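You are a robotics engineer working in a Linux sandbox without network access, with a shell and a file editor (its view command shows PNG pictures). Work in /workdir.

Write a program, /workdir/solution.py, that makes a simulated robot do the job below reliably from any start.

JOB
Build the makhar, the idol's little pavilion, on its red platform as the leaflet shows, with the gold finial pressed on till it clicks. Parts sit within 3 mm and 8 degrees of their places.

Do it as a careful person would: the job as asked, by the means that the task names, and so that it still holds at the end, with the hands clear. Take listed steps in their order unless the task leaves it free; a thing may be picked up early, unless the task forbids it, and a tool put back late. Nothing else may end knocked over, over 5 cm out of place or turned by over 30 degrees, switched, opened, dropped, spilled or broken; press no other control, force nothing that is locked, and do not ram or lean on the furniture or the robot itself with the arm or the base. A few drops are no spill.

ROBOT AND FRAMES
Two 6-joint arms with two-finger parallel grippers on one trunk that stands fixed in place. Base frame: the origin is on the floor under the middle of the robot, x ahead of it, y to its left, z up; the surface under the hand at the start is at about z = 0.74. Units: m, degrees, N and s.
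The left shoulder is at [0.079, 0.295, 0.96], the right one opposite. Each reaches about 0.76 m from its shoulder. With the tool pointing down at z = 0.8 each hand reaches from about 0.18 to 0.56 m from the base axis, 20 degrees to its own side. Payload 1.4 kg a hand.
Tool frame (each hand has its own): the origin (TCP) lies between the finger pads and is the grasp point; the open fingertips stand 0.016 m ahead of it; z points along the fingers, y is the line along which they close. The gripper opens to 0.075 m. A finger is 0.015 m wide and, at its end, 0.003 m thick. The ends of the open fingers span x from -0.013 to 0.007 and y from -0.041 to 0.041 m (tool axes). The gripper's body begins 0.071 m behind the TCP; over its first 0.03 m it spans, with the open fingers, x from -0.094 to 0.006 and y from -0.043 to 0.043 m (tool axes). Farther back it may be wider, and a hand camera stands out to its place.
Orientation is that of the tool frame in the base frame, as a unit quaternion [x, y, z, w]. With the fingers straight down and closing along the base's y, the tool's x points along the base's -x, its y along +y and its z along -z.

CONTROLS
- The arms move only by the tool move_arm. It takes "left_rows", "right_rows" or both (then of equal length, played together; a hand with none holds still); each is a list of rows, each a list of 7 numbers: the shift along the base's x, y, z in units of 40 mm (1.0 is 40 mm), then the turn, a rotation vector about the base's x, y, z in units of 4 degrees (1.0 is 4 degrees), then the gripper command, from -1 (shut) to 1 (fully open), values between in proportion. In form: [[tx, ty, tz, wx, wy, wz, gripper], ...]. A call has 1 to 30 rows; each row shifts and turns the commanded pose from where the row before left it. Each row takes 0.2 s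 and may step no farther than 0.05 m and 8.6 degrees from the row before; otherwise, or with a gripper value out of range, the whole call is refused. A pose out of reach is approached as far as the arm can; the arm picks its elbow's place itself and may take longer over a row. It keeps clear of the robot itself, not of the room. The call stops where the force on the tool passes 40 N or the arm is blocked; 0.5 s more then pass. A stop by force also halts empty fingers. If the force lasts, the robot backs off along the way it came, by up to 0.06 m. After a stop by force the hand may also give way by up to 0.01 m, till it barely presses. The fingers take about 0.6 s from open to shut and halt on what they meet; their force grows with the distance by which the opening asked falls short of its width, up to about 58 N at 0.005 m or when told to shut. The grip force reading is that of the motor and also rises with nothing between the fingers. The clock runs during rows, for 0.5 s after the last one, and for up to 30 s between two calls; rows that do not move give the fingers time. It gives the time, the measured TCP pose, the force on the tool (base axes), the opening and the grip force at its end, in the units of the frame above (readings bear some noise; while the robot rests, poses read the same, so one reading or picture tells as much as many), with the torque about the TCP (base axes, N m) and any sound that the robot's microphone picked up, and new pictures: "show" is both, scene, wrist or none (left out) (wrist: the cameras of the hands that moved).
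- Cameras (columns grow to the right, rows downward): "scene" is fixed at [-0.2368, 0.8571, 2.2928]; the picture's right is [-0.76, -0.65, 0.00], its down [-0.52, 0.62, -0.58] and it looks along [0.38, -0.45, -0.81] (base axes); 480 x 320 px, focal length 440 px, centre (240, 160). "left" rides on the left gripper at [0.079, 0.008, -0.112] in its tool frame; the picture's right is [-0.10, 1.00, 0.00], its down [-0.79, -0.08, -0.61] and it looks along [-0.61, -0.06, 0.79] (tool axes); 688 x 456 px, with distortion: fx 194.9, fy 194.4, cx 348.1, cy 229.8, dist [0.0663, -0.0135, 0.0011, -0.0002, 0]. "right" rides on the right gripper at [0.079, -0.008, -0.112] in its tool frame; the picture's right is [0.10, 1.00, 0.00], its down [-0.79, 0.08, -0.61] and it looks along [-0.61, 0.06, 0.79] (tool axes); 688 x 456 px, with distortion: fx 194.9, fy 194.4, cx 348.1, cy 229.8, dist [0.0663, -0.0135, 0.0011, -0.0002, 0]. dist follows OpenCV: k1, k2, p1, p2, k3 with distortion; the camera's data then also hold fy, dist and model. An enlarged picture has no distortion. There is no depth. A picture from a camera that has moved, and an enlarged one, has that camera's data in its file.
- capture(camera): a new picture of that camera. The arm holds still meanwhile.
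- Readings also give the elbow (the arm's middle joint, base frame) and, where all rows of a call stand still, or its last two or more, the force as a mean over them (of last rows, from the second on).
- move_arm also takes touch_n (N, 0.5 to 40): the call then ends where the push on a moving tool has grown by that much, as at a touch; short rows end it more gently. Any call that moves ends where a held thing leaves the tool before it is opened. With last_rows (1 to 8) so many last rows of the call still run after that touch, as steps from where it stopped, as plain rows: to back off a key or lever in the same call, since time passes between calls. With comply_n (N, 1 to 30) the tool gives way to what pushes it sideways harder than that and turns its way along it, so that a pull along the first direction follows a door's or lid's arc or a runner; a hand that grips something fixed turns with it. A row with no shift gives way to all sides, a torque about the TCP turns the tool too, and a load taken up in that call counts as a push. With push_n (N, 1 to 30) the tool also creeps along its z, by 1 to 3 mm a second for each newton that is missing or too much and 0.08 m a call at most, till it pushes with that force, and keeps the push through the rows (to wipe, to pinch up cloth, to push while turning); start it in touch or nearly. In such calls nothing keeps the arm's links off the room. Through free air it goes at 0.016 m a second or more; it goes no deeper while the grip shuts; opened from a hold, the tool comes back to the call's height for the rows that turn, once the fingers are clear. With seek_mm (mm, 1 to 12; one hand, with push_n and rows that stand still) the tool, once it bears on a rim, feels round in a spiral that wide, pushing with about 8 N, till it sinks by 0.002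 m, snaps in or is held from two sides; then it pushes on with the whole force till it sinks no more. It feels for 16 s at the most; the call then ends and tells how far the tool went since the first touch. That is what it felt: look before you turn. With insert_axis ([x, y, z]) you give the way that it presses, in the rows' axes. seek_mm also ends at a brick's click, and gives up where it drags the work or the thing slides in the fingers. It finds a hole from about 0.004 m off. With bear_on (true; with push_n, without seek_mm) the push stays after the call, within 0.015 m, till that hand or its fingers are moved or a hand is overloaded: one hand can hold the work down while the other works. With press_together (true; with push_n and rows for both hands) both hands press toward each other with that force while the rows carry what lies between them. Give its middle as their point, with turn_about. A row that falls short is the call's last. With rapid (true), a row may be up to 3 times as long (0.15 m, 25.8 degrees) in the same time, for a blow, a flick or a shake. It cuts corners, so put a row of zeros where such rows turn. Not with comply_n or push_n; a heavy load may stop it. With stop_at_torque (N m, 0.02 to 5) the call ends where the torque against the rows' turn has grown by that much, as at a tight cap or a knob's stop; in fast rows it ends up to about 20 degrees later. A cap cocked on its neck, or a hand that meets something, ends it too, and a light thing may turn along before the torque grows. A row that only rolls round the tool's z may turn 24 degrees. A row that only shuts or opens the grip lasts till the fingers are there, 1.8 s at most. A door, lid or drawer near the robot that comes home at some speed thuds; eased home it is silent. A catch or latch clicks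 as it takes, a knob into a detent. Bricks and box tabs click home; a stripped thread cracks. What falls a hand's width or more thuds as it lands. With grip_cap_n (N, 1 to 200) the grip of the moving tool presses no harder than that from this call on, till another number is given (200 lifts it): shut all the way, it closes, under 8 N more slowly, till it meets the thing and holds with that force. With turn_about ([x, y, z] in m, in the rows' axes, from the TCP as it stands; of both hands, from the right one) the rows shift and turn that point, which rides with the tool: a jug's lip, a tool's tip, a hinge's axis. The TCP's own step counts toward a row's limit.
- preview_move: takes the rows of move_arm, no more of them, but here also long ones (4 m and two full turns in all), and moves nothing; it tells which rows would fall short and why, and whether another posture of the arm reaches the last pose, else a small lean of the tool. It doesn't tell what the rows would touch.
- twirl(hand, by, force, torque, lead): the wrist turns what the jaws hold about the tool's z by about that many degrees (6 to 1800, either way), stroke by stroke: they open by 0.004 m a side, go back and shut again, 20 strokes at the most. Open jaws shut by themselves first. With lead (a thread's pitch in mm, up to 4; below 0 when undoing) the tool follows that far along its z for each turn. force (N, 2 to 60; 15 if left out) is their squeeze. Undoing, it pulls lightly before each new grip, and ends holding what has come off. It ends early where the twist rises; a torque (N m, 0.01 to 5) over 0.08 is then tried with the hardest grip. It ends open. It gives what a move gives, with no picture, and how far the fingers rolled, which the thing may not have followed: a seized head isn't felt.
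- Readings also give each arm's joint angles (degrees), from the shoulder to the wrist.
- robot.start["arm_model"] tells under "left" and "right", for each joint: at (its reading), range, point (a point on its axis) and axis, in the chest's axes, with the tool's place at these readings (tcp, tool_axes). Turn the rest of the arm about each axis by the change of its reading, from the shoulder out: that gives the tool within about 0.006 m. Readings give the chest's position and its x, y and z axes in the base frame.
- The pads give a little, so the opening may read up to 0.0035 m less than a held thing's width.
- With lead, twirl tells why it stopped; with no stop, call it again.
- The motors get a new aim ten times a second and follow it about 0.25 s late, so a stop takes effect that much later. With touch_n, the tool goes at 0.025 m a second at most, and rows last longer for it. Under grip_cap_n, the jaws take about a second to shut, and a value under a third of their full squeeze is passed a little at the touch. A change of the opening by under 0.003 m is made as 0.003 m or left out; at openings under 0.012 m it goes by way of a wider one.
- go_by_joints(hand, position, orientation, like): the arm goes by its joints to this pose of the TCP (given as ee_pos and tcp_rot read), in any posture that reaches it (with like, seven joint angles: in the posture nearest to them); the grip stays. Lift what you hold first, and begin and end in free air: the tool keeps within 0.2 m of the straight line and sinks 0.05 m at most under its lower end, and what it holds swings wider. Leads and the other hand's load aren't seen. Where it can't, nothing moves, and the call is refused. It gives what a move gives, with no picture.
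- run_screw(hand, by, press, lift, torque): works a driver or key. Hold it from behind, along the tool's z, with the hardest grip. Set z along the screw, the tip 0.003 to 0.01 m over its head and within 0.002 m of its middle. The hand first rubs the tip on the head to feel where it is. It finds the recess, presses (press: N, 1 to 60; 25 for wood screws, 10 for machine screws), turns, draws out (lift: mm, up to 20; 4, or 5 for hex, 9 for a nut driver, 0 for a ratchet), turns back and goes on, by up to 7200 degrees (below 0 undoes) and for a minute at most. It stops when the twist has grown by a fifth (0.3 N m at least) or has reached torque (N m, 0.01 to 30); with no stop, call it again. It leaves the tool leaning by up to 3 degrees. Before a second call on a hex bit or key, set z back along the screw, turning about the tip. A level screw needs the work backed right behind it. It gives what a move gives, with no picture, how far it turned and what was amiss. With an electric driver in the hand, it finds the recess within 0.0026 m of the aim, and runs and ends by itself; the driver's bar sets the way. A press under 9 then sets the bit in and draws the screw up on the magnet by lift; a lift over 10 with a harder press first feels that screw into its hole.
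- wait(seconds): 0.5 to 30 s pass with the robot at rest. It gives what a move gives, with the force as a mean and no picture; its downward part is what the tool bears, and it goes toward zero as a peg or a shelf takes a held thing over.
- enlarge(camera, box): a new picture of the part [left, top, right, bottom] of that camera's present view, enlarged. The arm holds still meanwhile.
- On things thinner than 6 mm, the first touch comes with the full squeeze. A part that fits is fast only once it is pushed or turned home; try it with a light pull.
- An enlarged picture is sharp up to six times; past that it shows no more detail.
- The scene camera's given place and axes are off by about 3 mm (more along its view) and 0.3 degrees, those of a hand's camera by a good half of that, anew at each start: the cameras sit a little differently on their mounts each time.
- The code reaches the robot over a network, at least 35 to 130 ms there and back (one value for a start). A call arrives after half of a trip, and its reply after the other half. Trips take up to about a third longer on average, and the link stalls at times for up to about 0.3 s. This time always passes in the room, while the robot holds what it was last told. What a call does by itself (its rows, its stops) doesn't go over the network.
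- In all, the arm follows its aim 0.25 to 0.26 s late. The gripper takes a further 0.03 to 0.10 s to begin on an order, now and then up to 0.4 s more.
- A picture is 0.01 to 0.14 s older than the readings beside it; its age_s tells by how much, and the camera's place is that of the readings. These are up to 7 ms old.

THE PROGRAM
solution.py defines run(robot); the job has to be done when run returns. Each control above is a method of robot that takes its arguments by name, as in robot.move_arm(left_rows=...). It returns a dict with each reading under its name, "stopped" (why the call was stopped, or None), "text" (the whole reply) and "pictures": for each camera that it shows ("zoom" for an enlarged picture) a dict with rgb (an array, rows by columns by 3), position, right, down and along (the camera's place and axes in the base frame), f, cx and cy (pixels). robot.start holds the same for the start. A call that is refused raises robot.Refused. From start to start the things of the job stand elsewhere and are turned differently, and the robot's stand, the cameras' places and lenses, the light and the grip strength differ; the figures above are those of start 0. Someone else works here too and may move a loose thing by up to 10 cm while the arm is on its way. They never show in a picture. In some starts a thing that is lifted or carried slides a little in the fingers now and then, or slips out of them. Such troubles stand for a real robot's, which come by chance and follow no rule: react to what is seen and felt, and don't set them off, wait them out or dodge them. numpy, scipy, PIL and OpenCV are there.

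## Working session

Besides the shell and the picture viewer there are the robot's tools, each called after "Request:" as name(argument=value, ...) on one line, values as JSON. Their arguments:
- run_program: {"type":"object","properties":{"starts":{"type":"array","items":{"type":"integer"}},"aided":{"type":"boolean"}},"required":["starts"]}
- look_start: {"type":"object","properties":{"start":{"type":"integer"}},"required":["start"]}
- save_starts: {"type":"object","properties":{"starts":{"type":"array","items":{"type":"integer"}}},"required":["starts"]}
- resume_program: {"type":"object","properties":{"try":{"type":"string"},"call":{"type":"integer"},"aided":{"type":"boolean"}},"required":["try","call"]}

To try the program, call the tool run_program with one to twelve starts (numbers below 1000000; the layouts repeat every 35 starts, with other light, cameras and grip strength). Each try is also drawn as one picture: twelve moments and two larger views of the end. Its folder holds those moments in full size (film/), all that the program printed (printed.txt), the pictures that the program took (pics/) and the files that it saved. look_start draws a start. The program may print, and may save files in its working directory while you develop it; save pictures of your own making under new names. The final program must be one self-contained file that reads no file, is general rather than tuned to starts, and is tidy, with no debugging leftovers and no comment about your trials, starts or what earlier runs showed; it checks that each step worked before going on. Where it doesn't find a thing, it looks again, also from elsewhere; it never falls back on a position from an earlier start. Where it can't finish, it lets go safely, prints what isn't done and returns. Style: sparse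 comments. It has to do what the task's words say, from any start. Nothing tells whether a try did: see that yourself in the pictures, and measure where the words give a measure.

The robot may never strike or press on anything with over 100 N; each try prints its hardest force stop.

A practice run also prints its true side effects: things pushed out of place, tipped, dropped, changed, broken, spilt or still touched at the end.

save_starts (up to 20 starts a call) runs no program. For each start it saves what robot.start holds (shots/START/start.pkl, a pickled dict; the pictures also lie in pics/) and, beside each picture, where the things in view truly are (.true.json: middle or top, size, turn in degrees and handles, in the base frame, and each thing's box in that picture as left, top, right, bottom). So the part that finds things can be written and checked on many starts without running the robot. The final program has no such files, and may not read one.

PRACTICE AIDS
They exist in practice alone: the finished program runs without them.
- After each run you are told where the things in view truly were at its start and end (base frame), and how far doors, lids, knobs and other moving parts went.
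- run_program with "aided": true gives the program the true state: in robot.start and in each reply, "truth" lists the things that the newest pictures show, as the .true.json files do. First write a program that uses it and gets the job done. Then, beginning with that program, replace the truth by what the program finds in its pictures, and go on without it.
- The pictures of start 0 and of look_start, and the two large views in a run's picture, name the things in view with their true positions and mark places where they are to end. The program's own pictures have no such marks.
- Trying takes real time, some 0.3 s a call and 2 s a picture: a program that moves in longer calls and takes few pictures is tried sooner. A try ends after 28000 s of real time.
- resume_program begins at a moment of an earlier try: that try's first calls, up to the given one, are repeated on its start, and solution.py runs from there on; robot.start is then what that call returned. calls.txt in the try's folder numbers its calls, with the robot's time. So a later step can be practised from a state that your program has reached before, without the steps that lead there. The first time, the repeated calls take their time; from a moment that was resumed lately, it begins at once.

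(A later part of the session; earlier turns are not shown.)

```bash
cd /workdir; cat src/arms.py src/plans.py
```

```text
from reach import *


class Trouble(Exception):
    pass


def note(*words):  # dev
    print(note.calls + keep.shots, *words, file=note.file, flush=True)  # dev
note.file, note.calls = open("/dev/null", "w"), 0  # dev
def keep(picture, fit):  # dev
    if not keep.folder: return ""  # dev
    from draw import overlay  # dev
    keep.n += 1  # dev
    cv2.imwrite(f"{keep.folder}/{keep.n}.jpg", overlay(picture, [fit])[..., ::-1])  # dev
    keep.log.append((keep.n, picture.number, picture.T, picture.f, picture.c, fit.T, fit.quality, fit.shape.name))  # dev
    return f"#{keep.n}"  # dev
keep.folder, keep.n, keep.log, keep.shots = None, 0, [], 0  # dev


class Arms:
    """Moves the arms. Joints stick, so each one's command has to lead it by about SLACK +- STICK."""

    SLACK, STICK = rad([0, -0.22, -0.02, 0, 0, 0]), rad([0.27, 0.84, 0.58, 0.66, 0.58, 0.39])
    STIFFNESS = np.array([80, 80, 80, 10, 10, 10])

    def __init__(self, robot, world):
        self.robot, self.world = robot, world
        self.random = np.random.default_rng(0)
        self.reply, self.heard = robot.start, ""
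        world.take(robot.start)
        for hand in world.hands.values():
            hand.aim, hand.astray, hand.jaw, hand.drag, hand.steps = hand.read, False, OPEN, np.zeros(6), 0

    def angles(self, hand):
        return joints(hand.base, hand.read, stretch=True)

    def lead(self, hand):
        return joints(hand.base, hand.aim, stretch=True) - self.angles(hand)

    def call(self, control, **arguments):
        try:
            note.calls += 1  # dev
            return getattr(self.robot, control)(**arguments)
        except self.robot.Refused as refusal:
            raise Trouble(f"a move was refused: {refusal}")

    def take(self, hand, reply, aim):
        self.reply, self.heard = reply, self.heard + str(reply.get("heard", ""))
        if "heard" in reply or "reach" in reply["text"] or reply["stopped"]: note("TEXT", reply["stopped"], [l for l in reply["text"].split("\n") if not l.startswith(("left_", "right_", "chest", "time", "left joints", "right joints", "stopped"))])  # dev
        self.world.take(reply)
        hand.aim = aim
        if reply["stopped"] or "out of reach" in reply["text"]:
            hand.aim, hand.astray = hand.read, True
            raise Trouble(reply["stopped"] or f"the {hand.name} arm fell short")
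        if self.dropped(hand):
            raise Trouble(f"the {hand.load.name} slipped out")

    def dropped(self, hand):
        return hand.load is not None and hand.width < 0.003

    def play(self, hand, aims):
        """Commands a list of tool poses, one row each."""
        for first in range(0, len(aims), 30):
            poses = [hand.aim] + aims[first:first + 30]
            steps = [difference(a, a[:3, 3], b) for a, b in zip(poses, poses[1:])]
            rows = {hand.name + "_rows": [np.r_[d[:3] / 0.04, deg(d[3:]) / 4, 2 * hand.jaw / OPEN - 1].tolist() for d in steps]}
            if len(aims) > 5 and "short" in self.call("preview_move", **rows)["text"]:
                note("PREVIEW", self.robot.preview_move(**rows)["text"][:200]); note.calls += 1  # dev
                raise Trouble(f"the {hand.name} arm would fall short")
            self.take(hand, self.call("move_arm", **rows), poses[-1])

    def regain(self, hand):
        """After a move that was cut short, makes the commanded pose known again."""
        hand.astray, T = False, hand.read
        self.take(hand, self.call("go_by_joints", hand=hand.name, position=T[:3, 3].tolist(), like=list(self.reply[hand.name + "_joint angles"]),
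                                  orientation=Rotation.from_matrix(T[:3, :3]).as_quat().tolist()), T)

    def rows(self, hand, corners, pace):
        """Poses along straight lines in joint space, at most `pace` metres apart."""
        poses = []
        for a, b in zip(corners, corners[1:]):
            fine = forward(hand.base, np.linspace(a, b, 9))
            shift = norm(np.diff(fine[:, :3, 3], axis=0), axis=1).max()
            angle = norm(rotvec(fine[1:, :3, :3] @ fine[:-1, :3, :3].transpose(0, 2, 1)), axis=1).max()
            n = 1 + int(8 * max(shift / pace, angle / rad(7.5)))
            poses += list(forward(hand.base, np.linspace(a, b, n + 1)[1:]))
        return poses

    def grip(self, hand, opening):
        hand.jaw = opening
        self.play(hand, [hand.aim] * 2)

    def step(self, hand, T, touching=False):
        """One short move towards the true tool pose T. In free air, what it misses by is learnt as drag."""
        q, lead = self.angles(hand), self.lead(hand)
        d = hand.joints_for(T) - q
        usual = self.SLACK + self.STICK * d / (abs(d) + rad(0.05))
        ahead = usual + hand.drag
        self.play(hand, self.rows(hand, [q + lead, q + ahead + 0.15 * d], 0.03) + self.rows(hand, [q + ahead + 0.15 * d, q + ahead + d], 0.008))
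        if not touching:
            hand.steps += 1
            hand.drag += max(0.25, 0.6 / hand.steps) * (np.clip(self.lead(hand) - usual, -rad(3), rad(3)) - hand.drag)
        note("STEP", hand.name, int(touching), *np.r_[deg(q), deg(lead), deg(ahead), deg(d), deg(self.angles(hand) - q)].round(3), "|", difference(T, T[:3, 3], hand.T) * np.repeat([1000, 57.3], 3))  # dev

    def miss(self, hand, T, points=((0, 0, 0),)):
        """How far points in the tool's frame are from where T puts them: across and up."""
        d = apply(hand.T, points) - apply(T, points)
        return np.array([norm(d[:, :2], axis=1).max(), abs(d[:, 2]).max()])

    def settle(self, hand, T, within, points=((0, 0, 0),), tries=5, touching=False):
        """Steps until the miss is within so many mm, asking a little less each time."""
        for attempt in range(tries):
            if (self.miss(hand, T, points) < np.array(within) * MM * (1 + 0.15 * attempt)).all():
                break
            self.step(hand, T, touching)

    def slide(self, hand, T, touching=False):
        """Goes along a straight line to T, correcting after each stride."""
        start = hand.T
        d = difference(start, start[:3, 3], T)
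        n = 1 + int(norm(d[:3]) / (0.017 if touching else 0.027))
        for k in range(1, n + 1):
            self.step(hand, moved(start, start[:3, 3], d * k / n), touching)

    def bear(self, hand, T, force, stir=0.0, way=-UP):
        """Aims so far beyond the tool pose T that the held part presses on with a force, stirring it sideways."""
        q, arm = hand.joints_for(T), T[:3, :3] @ hand.load.local[:3, 3]
        forces = stir * np.vstack([spokes(5), spokes(5)[::-1], 0 * UP])[0 if stir else -1:] + force * way
        give = np.hstack([forces, np.cross(arm, forces)]) @ hand.terms(q)[:, 6:12] / self.STIFFNESS
        aims = np.clip(q + self.SLACK + hand.drag + give, LOW, HIGH)
        self.play(hand, self.rows(hand, [self.angles(hand) + self.lead(hand), *aims], 0.014))
        note("BEAR", hand.name, force, difference(T, T[:3, 3], hand.T) * np.repeat([1000, 57.3], 3), self.reply[hand.name + "_ft_force"], "w %.1f" % (hand.width / MM))  # dev

    def relax(self, hand):
        q = self.angles(hand)
        self.play(hand, self.rows(hand, [q + self.lead(hand), q + self.SLACK], 0.02))

    def on_tool(self, hand):
        balls = tool_balls(hand.width)
        return balls if hand.load is None else np.vstack([balls, carry(part_balls(hand.load.shape), hand.load.local)])

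    def balls(self, hand, T=None):
        return arm_balls(hand.root, joints(hand.root, hand.T if T is None else T, stretch=True), self.on_tool(hand))

    def route(self, hand):
        return Route(hand.root, self.on_tool(hand), self.world.things(hand.load), self.balls(self.world.other(hand)))

    def room_behind(self, hand):
        """How far the tool can be drawn straight back."""
        distances = np.linspace(0, FAR, 5)
        q = joints(hand.root, shifted(hand.T, -distances[:, None] * hand.T[:3, 2]), stretch=True)
        gap = self.route(hand).gaps(q)[0][:, 2 * len(FINGER):].min(1)
        return distances[np.cumprod(gap >= min(gap[0], 0)).sum() - 1]

    def travel(self, hand, T):
        """Goes to T by a way that keeps clear of everything known."""
        ends = joints(hand.root, np.array([hand.T, T]), stretch=True)
        route = self.route(hand)
        for route.care in (1, 0.7, 0.5, 0.35, 0.25):
            path = route.find(*ends, self.random, round(120 / route.care))
            if path:
                break
        else:
            raise Trouble(f"no free way for the {hand.name} arm")
        corners = [self.angles(hand) + self.lead(hand)]
        for a, b in zip(path, path[1:]):
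            corners += [hand.joints_for(forward(hand.root, q)) for q in np.linspace(a, b, 2 + int(abs(b - a).max() / rad(30)))[1:]]
        last = corners[-1] - corners[-2]
        corners[-1] = corners[-1] + self.SLACK + self.STICK * last / (abs(last) + rad(0.5)) + hand.drag * (hand.load is not None)
        corners.insert(-1, corners[-1] - 0.2 * last)
        hand.drag, hand.steps = hand.drag * (0.3 if hand.load is None else 0.8), 0
        self.play(hand, self.rows(hand, corners[:-1], 0.03 * route.care) + self.rows(hand, corners[-2:], 0.012))
        note("TRAVEL", hand.name, len(path), T[:3, 3], difference(T, T[:3, 3], hand.T) * np.repeat([1000, 57.3], 3), "care", route.care)  # dev
        if hand.astray:
            self.regain(hand)

    def rest_pose(self, hand):
        side = np.sign(hand.base[1])
        return tool_pose([0.26, side * 0.44, 1.03], side * rad(20), rad(10))

    def park(self, hand):
        if norm(self.rest_pose(hand)[:3, 3] - hand.T[:3, 3]) > 0.03:
            self.travel(hand, self.rest_pose(hand))

    def go(self, hand, T, *later):
        """Travels to T, after moving the other arm away if it is in the way there or at later poses."""
        other = self.world.other(hand)
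        if other.load is None:
            if gaps(self.balls(hand, np.array([T, *later])), [], self.balls(other), floor=0).min() < 0.035:
                self.park(other)
            elif self.route(hand).find(*joints(hand.root, np.array([hand.T, T]), stretch=True), self.random, 16) is None:
                self.park(other)
        self.travel(hand, T)
from eyes import *
from copy import deepcopy

# the leaflet's steps: part, its places on the platform, height, heading, how deep it goes on
STEPS = [("seat", [PEG_AT], DECK, 0, 10), ("railing", [(-78, 0), (78, 0)], DECK - 12, 90, 12), ("back panel", [(0, 55)], DECK - 12, 0, 12),
         ("pillar", POSTS, DECK, 0, 16.8), ("beam", [(-78, 0), (78, 0)], 178, 90, 45), ("arch", [(0, 55), (0, -55)], 190, 0, 33),
         ("roof", [(0, 0)], 202, 0, 21), ("corner dome", POSTS, 208, 0, 15), ("orange dome", [(0, 0)], 228, 0, 58),
         ("green dome", [(0, 0)], 252, 0, 34), ("finial", [(0, 0)], 274, 0, 12)]


class Goal:
    def __init__(self, name, at, z, yaw, depth):
        self.name, self.local, self.depth = name, pose(np.r_[at, z] * MM, yaw=rad(yaw)), depth * MM
        self.part, self.slack = None, 0.7 if name in ("railing", "back panel") else 1.0
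        self.proud = 0.004 * (name == "finial")  # so far it may stand above its place until it is pressed


class Planner:
    """Chooses hands and grasps, with a stop on the table or a handover where one grasp won't do."""

    def __init__(self, world):
        self.world, self.ease = world, 0.0

    def rated(self, site, shape, grasps, ease=0.0):
        return site.rate(shape, grasps, list(self.world.hands.values()), self.ease + ease)

    def target(self, goal, platform):
        return Site("goal", platform @ goal.local, goal.depth + 0.015)

    def clearings(self, part):
        """A few level, empty spots to put a part down on."""
        front = max(b.T[0, 3] for b in self.world.named("rack", "board")) - 0.2
        spots = np.stack(grid(np.arange(front + part.shape.radius, 0.56, 0.015), np.arange(-0.6, 0.6, 0.015), 0), 1)
        room = np.full(len(spots), 0.08)
        for body in self.world.bodies:
            local = apply(inv(body.T), spots + body.centre[2] * UP)
            outside = np.maximum(body.shape.lo - local, local - body.shape.hi)
            if body is not part:
                room = np.minimum(room, (abs(outside[:, :2].max(1)) + 0.015 if body.name == "board" else outside.max(1)) - part.shape.radius)
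        found = {(norm(spots[:, :2] - [0.36, y], axis=1) - 2 * room + (room < 0.022)).argmin() for y in (0, 0.14, -0.14)}
        return [spots[k] + self.world.ground(spots[k], part) * UP for k in found if room[k] > 0.022]

    def stops(self, part):
        sites, shape = [], part.shape
        for spot in self.clearings(part):
            for k, T in enumerate(shape.rests):
                feet = apply(T, shape.corners)
                steady = np.ptp(feet[feet[:, 2] < 0.3 * MM], axis=0)[:2].min() > apply(T, shape.middle)[2]
                if steady or shape.round and k == len(shape.rests) - 1:
                    for yaw in np.arange(0, 360 if k else 360 / len(symmetries(shape)), 45):
                        sites.append(Site("table", pose(spot, yaw=rad(yaw)) @ T, 0.03, 2 if steady else 4))
        return sites

    def handovers(self, part, grasps, holds, things):
        """Sites at which the other hand can take a part from one of the holds (cost, hand, grasp, width, pick)."""
        sites = []
        for cost, hand, grasp, width, pick in holds:
            side = np.sign(hand.base[1])
            x, z, yaw, lean, roll = grid((0.3, 0.38, 0.46), (0.92, 1.02, 1.12), (-20, -50, -80), (20, 50, 85), (-80, -40, 0, 40, 80))
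            tools = tool_pose((0, 0, 0), side * rad(yaw), rad(lean)) @ turn(UP, roll)
            tools = shifted(tools, np.stack([x, 0 * x, z], 1) - tools[:, :3, :3] @ apply(inv(grasp), part.shape.centre))
            q = joints(hand.root, np.stack([tools, shifted(tools, -FAR * tools[:, :3, 2])], 1))
            effort, seen = strain(q).mean(1), set()
            on_tool = np.vstack([tool_balls(min(width + 0.013, OPEN)), carry(part_balls(part.shape), inv(grasp))])
            for k in np.argsort(effort):
                kind = yaw[k], lean[k], roll[k]
                if effort[k] < 1 and kind not in seen and len(seen) < 60 / len(holds) and gaps(arm_balls(hand.root, q[k], on_tool), things).min() > 0.03:
                    seen.add(kind)
                    site = Site("air", tools[k] @ inv(grasp), 0, cost + effort[k] + 2.5)
                    site.hands, site.giver = [self.world.other(hand).name], (pick, tools[k])
                    site.others = arm_balls(hand.root, q[k], on_tool[:len(TOOL)]).reshape(-1, 4) + [0, 0, 0, 0.004]
                    sites.append(self.rated(site, part.shape, grasps))
        return sites

    def onward(self, part, sources, target, things, best=(np.inf, [])):
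        """The cheapest chain from some sites to the target, with up to two stops on the table."""
        best, stops = min(best, cheapest_chain([sources, [target]], things, best[0]), key=lambda found: found[0]), []
        for count in (1, 2):
            if best[0] > min(site.extra for site in sources) + 3.5 * count:
                stops = stops or [self.rated(site, part.shape, target.grasps) for site in self.stops(part)]
                best = min(best, cheapest_chain([sources] + [stops] * count + [[target]], things, best[0]), key=lambda found: found[0])
        return best

    def from_rest(self, part, target):
        """The cost of bringing a lying or standing part to the target, and the first grasp."""
        things, grasps = self.world.things(part), grasps_of(part.shape)
        self.rated(target, part.shape, grasps)
        rise = target.rise if norm(part.T[:3, 3] - target.T[:3, 3]) < target.rise else 0.03
        skews = [0] if part.parent and part.T[2, 2] > 0.98 else [0, -12, 12, -24, 24]
        for ways in ([(0, 0, 0.013)], [(abs(skew) / 8 + extra, skew, gape) for skew in skews for extra, gape in ((0, 0.013), (1, 0.007))]):
            sources = [self.rated(Site("rest", part.T, rise, *way), part.shape, grasps) for way in ways]
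            cost, legs = self.onward(part, sources, target, things)
            self.legs = legs  # dev
            first = legs[0][0] if legs else None
            holds = [hold for site in sources for hold in self.holds(site, things)] if cost > 4 and part.shape.radius > 0.035 else []
            if holds:
                airs = self.handovers(part, grasps, sorted(holds, key=lambda hold: hold[0])[:6], things)
                cost, legs = self.onward(part, airs, target, things, (cost, [])) if airs else (cost, [])
                first = legs[0][0].site.giver[0] if legs else first
                self.legs = legs or self.legs  # dev
            if first:
                break
        return cost, first

    def regrip(self, part, pressing):
        """A way to take hold of a seated part. For pressing, the wrist should be nearly over it."""
        site = self.rated(Site("rest", shifted(part.T, -0.003 * pressing * UP), 0), part.shape, grasps_of(part.shape))
        h, g, s = np.nonzero(site.cost < np.inf)
        tools = site.tools(g, s)
        site.cost[h, g, s] += 25 * pressing * norm((tools[:, :3, :3] @ [CRANK, 0, HAND + WRIST])[:, :2], axis=1)
        return next((hold[-1] for hold in self.holds(site, self.world.things(part))), None)

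    def holds(self, site, things):
        """A few good and unlike ways to pick a part up."""
        found, extra = [], np.tile(site.grasps.costs, (2, 1))
        while len(found) < 6:
            total = site.cost.min(2) + extra
            h, g = np.unravel_index(total.argmin(), total.shape)
            if total[h, g] == np.inf:
                break
            if site.settle(h, g, extra[h], things):
                pick, tools = Move(site, h, g), site.grasps.tools
                found.append((total[h, g] + site.extra, self.world.hands[pick.hand], tools[g], pick.width, pick))
                extra[h, norm((tools - tools[g]) * [1, 1, 1, 30], axis=(1, 2)) < 0.9] = np.inf
        return found

    def leaving(self, hand, site):
        """The cost of leaving the held part at a site, and the move for it."""
        part, h = hand.load, HANDS.index(hand.name)
        site = self.rated(site.for_hand(hand.name), part.shape, Grasps([inv(part.local)], [None], [hand.width + MM], [0]), 0.002)
        while site.cost.min() < np.inf and not site.settle(h, 0, np.zeros(1), self.world.things(part)):
            pass
        return site.cost.min(), Move(site, h, 0)

    def aside(self, hand):
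        """A move that lays the held part down: in a steady pose, or else just as it hangs."""
        part, anyhow = hand.load, []
        balls = np.vstack([tool_balls(hand.width), carry(part_balls(part.shape), part.local)])
        for spot, lean in [(spot, lean) for spot in self.clearings(part) for lean in range(-30, 60, 15)]:
            tool = tool_pose(spot, np.arctan2(*(spot - hand.base)[1::-1]), rad(lean))
            middle, lowest = apply(tool @ part.local, part.shape.centre), (carry(balls, tool) @ [0, 0, 1, -1]).min()
            anyhow.append(Site("table", shifted(tool @ part.local, spot - [*middle[:2], lowest - MM]), 0.03, 10 + 300 * (middle[2] - lowest)))
        ways = [(cost + site.extra, move) for site in self.stops(part) + anyhow for cost, move in [self.leaving(hand, site)] if cost < np.inf]
        return min(ways, key=lambda way: way[0], default=(0, None))[1]

    def from_hand(self, hand, target, patience):
        """What to do with a held part: a move that leaves it somewhere, or one by which the other hand takes it."""
        cost, move = self.leaving(hand, target)
        if cost < 3.5 + patience:
            return move
        part = hand.load
        things, grasps, sources = self.world.things(part), grasps_of(part.shape), []
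        for site in self.stops(part):
            effort, site.giver = self.leaving(hand, site)
            if effort < np.inf:
                site.extra += effort
                sources.append(self.rated(site, part.shape, grasps))
        if part.shape.radius > 0.035:
            sources += self.handovers(part, grasps, [(0, hand, inv(part.local), hand.width, None)], things)
        legs = self.onward(part, sources, self.rated(target, part.shape, grasps), things, (cost - patience, []))[1] if sources else []
        if legs:
            return legs[0][0] if legs[0][0].site.kind == "air" else legs[0][0].site.giver
        return move if cost < np.inf else self.aside(hand)

    def rehearse(self, goals, T, wanted):
        """What the wanted goals would cost if all were filled in order with the platform at T, and the arms a little shorter."""
        world, costs = deepcopy(self.world, {id(shape): shape for shape in SHAPES.values()}), {}
        world.named("platform")[0].local = T
        for hand in world.hands.values():
            hand.base = hand.base - 0.012 * X
        for goal in goals:
            for part in sorted([b for b in world.named(goal.name) if not b.placed], key=lambda b: b.T[2, 2] < 0.98)[:1]:
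                if goal in wanted:
                    costs[goal] = min(Planner(world).from_rest(part, self.target(goal, T))[0] - 4 * (part.T[2, 2] < 0.98), 20)
                part.parent, part.local, part.placed = None, T @ goal.local, True
        return costs

    def towing(self, goals, platform):
        """If some part is hard to reach, the two moves that slide the platform to a better place near by."""
        now, things = self.rehearse(goals, platform.T, goals), self.world.things(platform)
        hard, options = [goal for goal in now if now[goal] > 6.5], []
        self.now = now  # dev
        balls, grasps = carry(part_balls(platform.shape), platform.T), grasps_of(platform.shape)
        need = np.minimum(gaps(balls, things, floor=0) - MM, 0.006)
        for way in spokes(12) if hard else ():
            free = np.cumprod([(gaps(balls + np.r_[d * way, 0], things, floor=0) > need).all() for d in np.arange(1, 11) * 0.004]).sum()
            if free > 2:
                T = shifted(platform.T, 0.004 * free * way)
                options.append((sum(self.rehearse(goals, T, hard).values()), T))
        self.options = options  # dev
        for cost, T in sorted(options, key=lambda option: option[0])[:3]:
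            if cost < sum(map(now.get, hard)) - 3 and sum(self.rehearse(goals, T, goals).values()) < sum(now.values()) - 3:
                for leg in cheapest_chain([[self.rated(Site("table", at, 0), platform.shape, grasps)] for at in (platform.T, T)], things)[1]:
                    return leg
        return None
```

```bash
cd /workdir; cat src/reach.py; cat src/kin.py
```

```text
from world import *
from scipy.spatial import cKDTree

TIP, OPEN, FAR = 0.016, 0.075, 0.04


def finger_balls():
    z, back, front, thick = np.array([(-64, -92, 7, 22.5), (-52, -92, 7, 22.5), (-38, -58, 7, 17), (-11, -29, 6, 7.3), (16, -6.3, 6, 2.7)]).T
    balls = []
    for at in (14.3, 10.5, 6, 1, -5, -12, -20, -30, -42, -55):
        r = max(np.interp(at, z, thick) / 2, 1.7)
        a, b = np.interp(at, z, back) + r, np.interp(at, z, front) - r
        balls += [(x, r, at, r) for x in np.linspace(a, b, 2 + int((b - a) / max(5.5, 1.5 * r)))]
    return np.array(balls)


FINGER = finger_balls()
HOUSING = ([(x, y, -84, 25) for x in (-78, -55, -33, -10) for y in (-28, 0, 28)] + [(-44, 0, z, 36) for z in (-122, -147, -172)]
           + [(x, 0, -122, 13) for x in (5, 25, 45, 62)] + [(87, y, -122, 24) for y in (-7, 7)])
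TOOL = np.vstack([FINGER, FINGER * [1, -1, 1, 1], HOUSING]) * MM
JAW = np.r_[np.ones(len(FINGER)), -np.ones(len(FINGER)), np.zeros(len(HOUSING))]
TIPS = np.flatnonzero(TOOL[:, 2] > -0.015)
RIM = ConvexHull(TOOL[:, :3]).vertices


def tool_balls(width):
    balls = np.broadcast_to(TOOL, np.shape(width) + TOOL.shape).copy()
    balls[..., 1] += np.multiply.outer(width, JAW) / 2
    return balls


def carry(balls, T):
    centres = balls[..., :3] @ np.swapaxes(T[..., :3, :3], -1, -2) + T[..., None, :3, 3]
    return np.concatenate([centres, np.broadcast_to(balls[..., 3:], centres.shape[:-1] + (1,))], -1)


def arm_balls(base, q, on_tool):
    """Balls (centre, radius) that cover an arm and what its tool carries, for rows of joint angles."""
    elbow, wrist, hub, p, R = frames(base, q)
    motor = unit(np.cross(hub - wrist, np.stack([-np.sin(q[..., 0]), np.cos(q[..., 0]), 0 * q[..., 0]], -1)))
    links = [(hub + 0.035 * motor, 0.038), (hub + 0.072 * motor, 0.042), ((hub + wrist) / 2 + 0.05 * motor, 0.04), (wrist, 0.048)]
    links += [(wrist + t * (elbow - wrist), 0.045) for t in (0.2, 0.4, 0.6, 0.8, 1)] + [(0.75 * elbow + 0.25 * base, 0.05)]
    links = np.stack([np.concatenate([c, np.full_like(c[..., :1], r)], -1) for c, r in links], -2)
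    return np.concatenate([carry(on_tool, pose(p, R)), links], -2)


@lru_cache(None)
def part_balls(shape):
    points = np.vstack([shape.ridges[:, :3]] + [r * spokes(8) + z * UP for r, z in shape.flanks[:, :2]])
    if shape.name in ("roof", "platform", "back panel"):
        inner = np.stack(grid(*[np.linspace(a + MM, b - MM, 2 + int((b - a) / 0.012)) for a, b in zip(shape.solids[0].lo, shape.solids[0].hi)]), 1)
        points = np.vstack([points, inner[gaps(np.pad(inner, ((0, 0), (0, 1))), [(shape, np.eye(4))], floor=-1) < 0]])
    keep = np.unique(points // max(0.005, shape.radius / 10), axis=0, return_index=True)[1]
    return np.pad(points[keep], ((0, 0), (0, 1)))


def gaps(balls, things, others=None, floor=TABLE):
    """How far each ball is from the table, from things (shape, pose) and from other balls, up to FAR."""
    centres, radii = balls[..., :3].reshape(-1, 3), balls[..., 3].ravel()
    gap = np.minimum(centres[:, 2] - floor - radii, FAR)
    lo, hi = centres.min(0) - 2.3 * FAR, centres.max(0) + 2.3 * FAR

    def outside(points, bounds):
        d = np.maximum(np.maximum(bounds.lo - points, points - bounds.hi), 0)
        return np.sqrt(np.einsum("ij,ij->i", d, d))

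    for shape, T in things:
        middle = apply(T, shape.centre)
        if (middle + shape.radius < lo).any() or (middle - shape.radius > hi).any():
            continue
        local = (centres - T[:3, 3]) @ T[:3, :3]
        near = np.flatnonzero(outside(local, shape) - radii < gap)
        for solid in shape.solids if len(near) else ():
            bound = outside(local[near], solid)
            close = bound - radii[near] < gap[near]
            k = near[close]
            depth = (local[k] @ solid.planes[:, :3].T + solid.planes[:, 3]).max(1)
            gap[k] = np.minimum(gap[k], np.where(bound[close] > 0, np.maximum(depth, bound[close]), depth) - radii[k])
    if others is not None:
        others = others[((others[:, :3] > lo - 0.05) & (others[:, :3] < hi + 0.05)).all(1)]
        sizes = np.digitize(others[:, 3], [0.005, 0.015, 0.03])
        for alike in (others[sizes == size] for size in set(sizes)):
            distance, k = cKDTree(alike[:, :3]).query(centres)
            gap = np.minimum(gap, distance - alike[k, 3] - radii)
    return gap.reshape(balls.shape[:-1])


def strain(q):
    """A cost that grows towards the joints' ends and the stretched elbow."""
    room = np.nan_to_num(deg(np.minimum(q - LOW, HIGH - q)), nan=-9) - [0, 0, 9, 0, 6, 0]
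    cost = (ramp(room, np.array([20, 20, 40, 15, 30, 15]), 2) ** 2 * [1, 1, 2.5, 1, 1.5, 1]).sum(-1)
    return np.where(room.min(-1) > 2, cost + 0.1 * np.nan_to_num(q[..., 4] ** 2 + 0.3 * q[..., 5] ** 2), np.inf)


def line(axis, values, z=0):
    return [v * axis + z * UP for v in values]


# closing line, width, contact points, how far the tips reach past them
GRIPS = {
    "platform": [(axis, 10, [(*PEG_AT, DECK + 6.5)], [3, 4.5]) for axis in (X, Y, -X, -Y)],
    "seat": [(Y, 52, line(UP, (9, 12)), [6, 9]), (UP, 18, [(17, 0, 9)], [6]), (-UP, 18, [(17, 0, 9)], [6])],
    "railing": [(Y, 6, [(0, 0, 42), (-18, 0, 36), (18, 0, 36)], [9]), (X, 64, [(0, y, 34) for y in (-1, 1)], [2.5, 6])],
    "back panel": [(Y, 6, [(0, 0, 104), (0, 0, 88), (-30, 0, 92), (30, 0, 92), (-38, 0, 62), (38, 0, 62)], [10])],
    "pillar": [(Y, 17, line(UP, (45, 63, 80, 96, 112)), [7, 12]), (Y, 7, line(UP, [178]), [10])],
    "beam": [(Y, 22, line(X, (-36, -18, 0, 18, 36), 6), [4, 9]), (UP, 12, line(X, (-25, 0, 25), 6), [8]), (-UP, 12, line(X, (-25, 0, 25), 6), [8])],
    "arch": [(Y, 22, line(X, (-50, -25, 0, 25, 50), 6), [4, 9])]
    + [(way * UP, 12, [(x, y, 6) for x, y in ((-35, 9.5), (0, 9.5), (35, 9.5), (-82, 5), (82, 5))], [5.5]) for way in (-1, 1)],
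    "roof": [(axis, width, line(UP, z), depths) for axis in spokes(24)[:12] for width, z, depths in ((50, [18], [7]), (8, [48, 66], [10]))],
    "corner dome": [(Y, 24, line(UP, (8, 10.5, 13)), [5.5, 9])],
    "orange dome": [(Y, 58, line(UP, (7, 10)), [5, 8])],
    "green dome": [(Y, 38, line(UP, (6.5, 9)), [4.5, 7.5])],
    "finial": [(Y, 22, line(UP, (9, 11.5, 14)), [5.5, 9])],
}


def symmetries(shape):
    n = 24 if shape.round else {"seat": 4, "platform": 1}.get(shape.name, 2)
    return turn(UP, np.arange(n) * 360 / n)


class Grasps:
    """Tool poses in a part's frame, with the spot and the width held and a cost."""

    def __init__(self, tools, contacts, widths, costs):
        self.tools, self.contacts, self.widths, self.costs = map(np.array, (tools, contacts, widths, costs))


@lru_cache(None)
def grasps_of(shape):
    found = []
    for axis, width, contacts, depths in GRIPS[shape.name]:
        first = X if axis[2] else UP
        around = turn(axis, np.arange(0, 360, 7.5)) @ pose(R=np.stack([np.cross(axis, first), axis, first], 1))
        for contact, depth in [(np.array(c) * MM, d * MM) for c in contacts for d in depths]:
            tools = pose(contact) @ around @ pose([0.003 * ramp(depth, 0.004, 0.009), 0, depth - TIP])
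            clear = gaps(carry(tool_balls(width * MM + 0.002), tools), [(shape, np.eye(4))], floor=-1)
            cost = 12 * norm(contact - shape.centre) + 0.6 * ramp(depth, 0.009, 0.003) + ramp(clear[:, JAW == 0].min(1), 0.012, 0) ** 2
            found += [(T, contact, width * MM, c + abs(axis[2]) + (width in (7, 8))) for T, c, d in zip(tools, cost, clear.min(1)) if d > 0]
    return Grasps(*zip(*found))


class Site:
    """A pose at which a part is taken or left, and what that costs with each hand, grasp and symmetry."""

    def __init__(self, kind, T, rise, cost=0.0, skew=0.0, gape=0.013):
        self.kind, self.T, self.rise, self.extra, self.skew, self.gape = kind, T, rise, cost, skew, gape
        self.hands, self.others, self.giver = HANDS, None, None

    def for_hand(self, name):
        site = Site(self.kind, self.T, self.rise)
        site.hands = [name]
        return site

    def tools(self, g, s):
        lean = pose([0, 0, 0.008]) @ turn(X, self.skew) @ pose([0, 0, -0.008])
        return self.turned[s] @ (self.grasps.tools @ lean)[g]

    def opening(self, g):
        return np.minimum(self.grasps.widths[g] + self.gape, OPEN)

    def stages(self, tools):
        """The tool at the part, lifted with it, and drawn back from it."""
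        return tools, shifted(tools, self.rise * UP), shifted(tools, -FAR * tools[..., :3, 2])

    def rate(self, shape, grasps, hands, ease):
        """Costs by reach and by earlier failures. They can only grow in `check`, whose margins shrink by `ease`."""
        self.grasps, self.roots, self.ease = grasps, [hand.root for hand in hands], ease
        self.turned = self.T @ symmetries(shape)
        g, s = grid(np.arange(len(grasps.costs)), np.arange(len(self.turned)))
        tools = self.tools(g, s)
        keep = (tools[:, 2, :3] @ TOOL[RIM, :3].T + tools[:, 2, 3:] - TOOL[RIM, 3]).min(1) > TABLE
        self.cost = np.full((2, len(grasps.costs), len(self.turned)), np.inf, np.float32)
        self.checked = np.zeros(self.cost.shape, bool)
        for h in map(HANDS.index, self.hands):
            k, cost = np.flatnonzero(keep), np.zeros(len(g))
            for stage, weight in zip(self.stages(tools), (0.6, 0.25, 0.15)):
                cost[k] += weight * strain(joints(self.roots[h], stage[k]))
                k = k[cost[k] < np.inf]
            for T in hands[h].shunned:
                cost[k] += 2 * ramp(norm((tools[k] - T) * [1, 1, 1, 12], axis=(1, 2)), 0.9, 0.2)
            self.cost[h, g[k], s[k]] = cost[k]
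        return self

    def check(self, h, g, s, things):
        at, lifted, back = self.stages(self.tools(g, s))
        q = joints(self.roots[h], np.stack([at, (at + back) / 2, back, at, (at + lifted) / 2, lifted]))
        widths = np.repeat([self.opening(g), self.grasps.widths[g] - MM], 3, 0)
        gap = gaps(arm_balls(self.roots[h], np.nan_to_num(q), tool_balls(widths)), things, self.others).min(0)
        tips, rest = gap[:, TIPS].min(1), np.delete(gap, TIPS, 1).min(1)
        cost = 2.2 * ramp(tips, 0.0035, -0.002) + 1.5 * ramp(rest, 0.012, 0.001) ** 2
        self.cost[h, g, s] += np.where((tips > 0.0004 - self.ease) & (rest > 0.001 - self.ease), cost, np.inf)
        self.checked[h, g, s] = True

    def settle(self, h, g, value, things):
        """True once the best option for this hand and grasp is checked; else checks the most promising ones."""
        if self.checked[h, g, self.cost[h, g].argmin()]:
            return True
        total = np.where(self.checked[h], np.inf, self.cost[h] + value[:, None])
        total[g, self.cost[h, g].argmin()] = -1
        k = np.argsort(total, None)[:24]
        self.check(h, *np.unravel_index(k[total.ravel()[k] < np.inf], total.shape), things)
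        return False


class Move:
    def __init__(self, site, h, g):
        s = site.cost[h, g].argmin()
        self.site, self.hand, self.tool, self.T = site, HANDS[h], site.tools(g, s), site.turned[s]
        self.width, self.opening = site.grasps.widths[g], site.opening(g)
        self.contact, self.axis = site.grasps.contacts[g], site.grasps.tools[g, :3, 1]


def cheapest_chain(layers, things, limit=np.inf):
    """The cheapest way through one site of each layer: its cost and a (take, leave) pair of moves per leg."""
    costs = layers[0][0].grasps.costs if all(layers) else None
    best = [np.array([site.cost.min(2) for site in layer]) for layer in layers]
    for _ in range(400 * all(layers)):
        reached, held = np.array([site.extra for site in layers[0]]), []
        for k in range(1, len(layers)):
            taken = reached[:, None, None] + best[k - 1] + costs
            left = taken.min(0) + best[k]
            held.append((taken, left))
            reached = left.min((1, 2)) + [site.extra for site in layers[k]]
        if not reached.min() < limit:
            break
        j, legs, sure = reached.argmin(), [], True
        for k in range(len(layers) - 1, 0, -1):
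            taken, left = held[k - 1]
            h, g = np.unravel_index(left[j].argmin(), left[j].shape)
            i = taken[:, h, g].argmin()
            for level, index, value in ((k, j, taken[:, h].min(0)), (k - 1, i, best[k][:, h].min(0) + costs)):
                site = layers[level][index]
                sure &= site.settle(h, g, value, things)
                stale, best[level][index] = best[level][index, h, g], site.cost.min(2)
                sure &= stale == best[level][index, h, g]
            legs.insert(0, (Move(layers[k - 1][i], h, g), Move(layers[k][j], h, g)))
            j = i
        if sure:
            return reached.min(), legs
    return np.inf, []


class Route:
    """Finds a way in joint space for one arm with what it carries."""

    LEVERS = np.array([0.5, 0.5, 0.4, 0.28, 0.24, 0.14])

    def __init__(self, base, on_tool, things, others):
        self.base, self.on_tool, self.things, self.others, self.care = base, on_tool, things, others, 1.0

    def gaps(self, q):
        balls = arm_balls(self.base, q, self.on_tool)
        return gaps(balls, self.things, self.others), balls[..., :3]

    def length(self, a, b):
        return norm((a - b) * self.LEVERS, axis=-1)

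    def free(self, q):
        gap, centres = self.gaps(q)
        need = 0.022
        for end_gap, end in zip(*self.ends):
            need = np.minimum(need, np.minimum(0.8 * end_gap, end_gap - MM) + 0.12 * np.maximum(norm(centres - end, axis=-1) - 0.01, 0))
        return (gap >= np.minimum(need, np.maximum(self.care * need, 0.004))).all(-1)

    def joined(self, a, b):
        q = np.linspace(a, b, 3 + int(self.length(a, b) / 0.014))[1:]
        return self.free(q[::5]).all() and self.free(q).all()

    def find(self, start, goal, random, rounds=120):
        self.ends = self.gaps(np.array([start, goal]))
        if self.joined(start, goal):
            return [start, goal]
        trees = [[[start]], [[goal]]]
        for attempt in range(rounds):
            mine, other = trees[attempt % 2], trees[1 - attempt % 2]
            path = mine[random.integers(len(mine))]
            T = forward(self.base, path[-1])
            inward = unit((self.base - T[:3, 3]) * [1, 1, 0])
            q = joints(self.base, shifted(T, random.uniform(0, 0.12) * UP + random.uniform(0, 0.1) * inward - random.uniform(0, 0.05) * T[:3, 2]))
            if attempt > 5 and random.random() < 0.6 or strain(q) == np.inf:
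                q = path[-1] + random.random(6) * (other[0][0] - path[-1]) * random.random() + random.normal(0, 0.05, 6) / self.LEVERS
            if strain(q) == np.inf or not self.free(q[None]).all() or not self.joined(path[-1], q):
                continue
            mine.append(path + [q])
            for rest in sorted(other, key=lambda p: self.length(p[-1], q))[:3]:
                if self.joined(q, rest[-1]):
                    return self.shorten((mine[-1] + rest[::-1])[::-1 if attempt % 2 else 1])
        return None

    def shorten(self, path):
        k = 1
        while k < len(path) - 1:
            if self.joined(path[k - 1], path[k + 1]):
                del path[k]
            else:
                k += 1
        return path
import numpy as np
from scipy.spatial.transform import Rotation

rad, deg = np.radians, np.degrees
X, Y, UP = np.eye(3)
norm = np.linalg.norm
HANDS = ("left", "right")


def unit(v):
    v = np.asarray(v, float)
    return v / np.maximum(np.linalg.norm(v, axis=-1, keepdims=True), 1e-12)


def rotation(w):
    return Rotation.from_rotvec(w).as_matrix()


def rotvec(R):
    return Rotation.from_matrix(R).as_rotvec()


def pose(p=(0, 0, 0), R=None, yaw=0.0):
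    R = rotation(np.multiply.outer(yaw, UP)) if R is None else R
    T = np.zeros(np.broadcast_shapes(np.shape(p)[:-1], R.shape[:-2]) + (4, 4))
    T[..., :3, :3], T[..., :3, 3], T[..., 3, 3] = R, p, 1
    return T


def turn(axis, degrees):
    return pose(R=rotation(np.multiply.outer(rad(degrees), axis)))


def inv(T):
    return pose(-T[:3, :3].T @ T[:3, 3], T[:3, :3].T)


def apply(T, points):
    return np.asarray(points, float) @ T[:3, :3].T + T[:3, 3]


def shifted(T, d):
    return pose(T[..., :3, 3] + d, T[..., :3, :3])


def tool_pose(p, yaw, lean):
    """Fingers down, heading `yaw`, tips swung forward by `lean` about the closing line."""
    return pose(p, yaw=yaw) @ turn(Y, 180 - deg(lean))


def ramp(v, a, b):
    return np.clip((v - a) / (b - a), 0, 1)


def grid(*axes):
    return [a.ravel() for a in np.meshgrid(*axes, indexing="ij")]


SHOULDER, UPPER, FORE, FORE_BEND, WRIST, HAND, CRANK = 0.02, 0.264, 0.2523, rad(13.76), 0.0739, 0.1667, 0.044
LOW = rad([-120, -88, 14, -88, -88, -118])
HIGH = rad([120, 118, 175, 88, 88, 118])
BASE = {"left": np.array([0.0598, 0.3001, 0.96]), "right": np.array([0.0598, -0.2999, 0.96])}


def frames(base, q):
    """Elbow, wrist centres, tool position and tool axes for rows of joint angles."""
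    q = np.asarray(q, float)
    out = np.stack([np.cos(q[..., 0]), np.sin(q[..., 0]), 0 * q[..., 0]], -1)
    side = np.cross(UP, out)

    def ray(a):
        return np.sin(a)[..., None] * out + np.cos(a)[..., None] * UP

    pitch = q[..., 1] + q[..., 2] + q[..., 3]
    elbow = base + SHOULDER * out + UPPER * ray(q[..., 1])
    wrist = elbow + FORE * ray(q[..., 1] + q[..., 2] - FORE_BEND)
    hub = wrist + WRIST * ray(pitch)
    z = np.cos(q[..., 4:5]) * ray(pitch) + np.sin(q[..., 4:5]) * side
    x0 = ray(pitch + np.pi / 2)
    x = np.cos(q[..., 5:6]) * x0 + np.sin(q[..., 5:6]) * np.cross(z, x0)
    return elbow, wrist, hub, hub + HAND * z + CRANK * x, np.stack([x, np.cross(z, x), z], -1)


def forward(base, q):
    p, R = frames(base, q)[3:]
    return pose(p, R)


def joints(base, T, stretch=False):
    """Joint angles for tool poses. Where the arm is too short they are NaN, or those of the stretched arm."""
    x, z = T[..., :3, 0], T[..., :3, 2]
    hub = T[..., :3, 3] - HAND * z - CRANK * x - base
    turn = np.arctan2(hub[..., 1], hub[..., 0])
    out = np.stack([np.cos(turn), np.sin(turn), 0 * turn], -1)
    pitch = np.arctan2((z * out).sum(-1), z[..., 2]) % (2 * np.pi)
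    swing = np.arcsin(np.clip((z * np.cross(UP, out)).sum(-1), -1, 1))
    r = np.hypot(hub[..., 0], hub[..., 1]) - WRIST * np.sin(pitch) - SHOULDER
    h = hub[..., 2] - WRIST * np.cos(pitch)
    c = (r * r + h * h - UPPER ** 2 - FORE ** 2) / (2 * UPPER * FORE)
    bend = np.where((abs(c) < 1) | stretch, np.arccos(np.clip(c, -1, 0.999)), np.nan)
    lift = np.arctan2(r, h) - np.arctan2(FORE * np.sin(bend), UPPER + FORE * np.cos(bend))
    x0 = np.cos(pitch)[..., None] * out - np.sin(pitch)[..., None] * UP
    roll = np.arctan2((x * np.cross(z, x0)).sum(-1), (x * x0).sum(-1))
    return np.stack([turn, lift, bend + FORE_BEND, pitch - lift - bend - FORE_BEND, swing, roll], -1)
```

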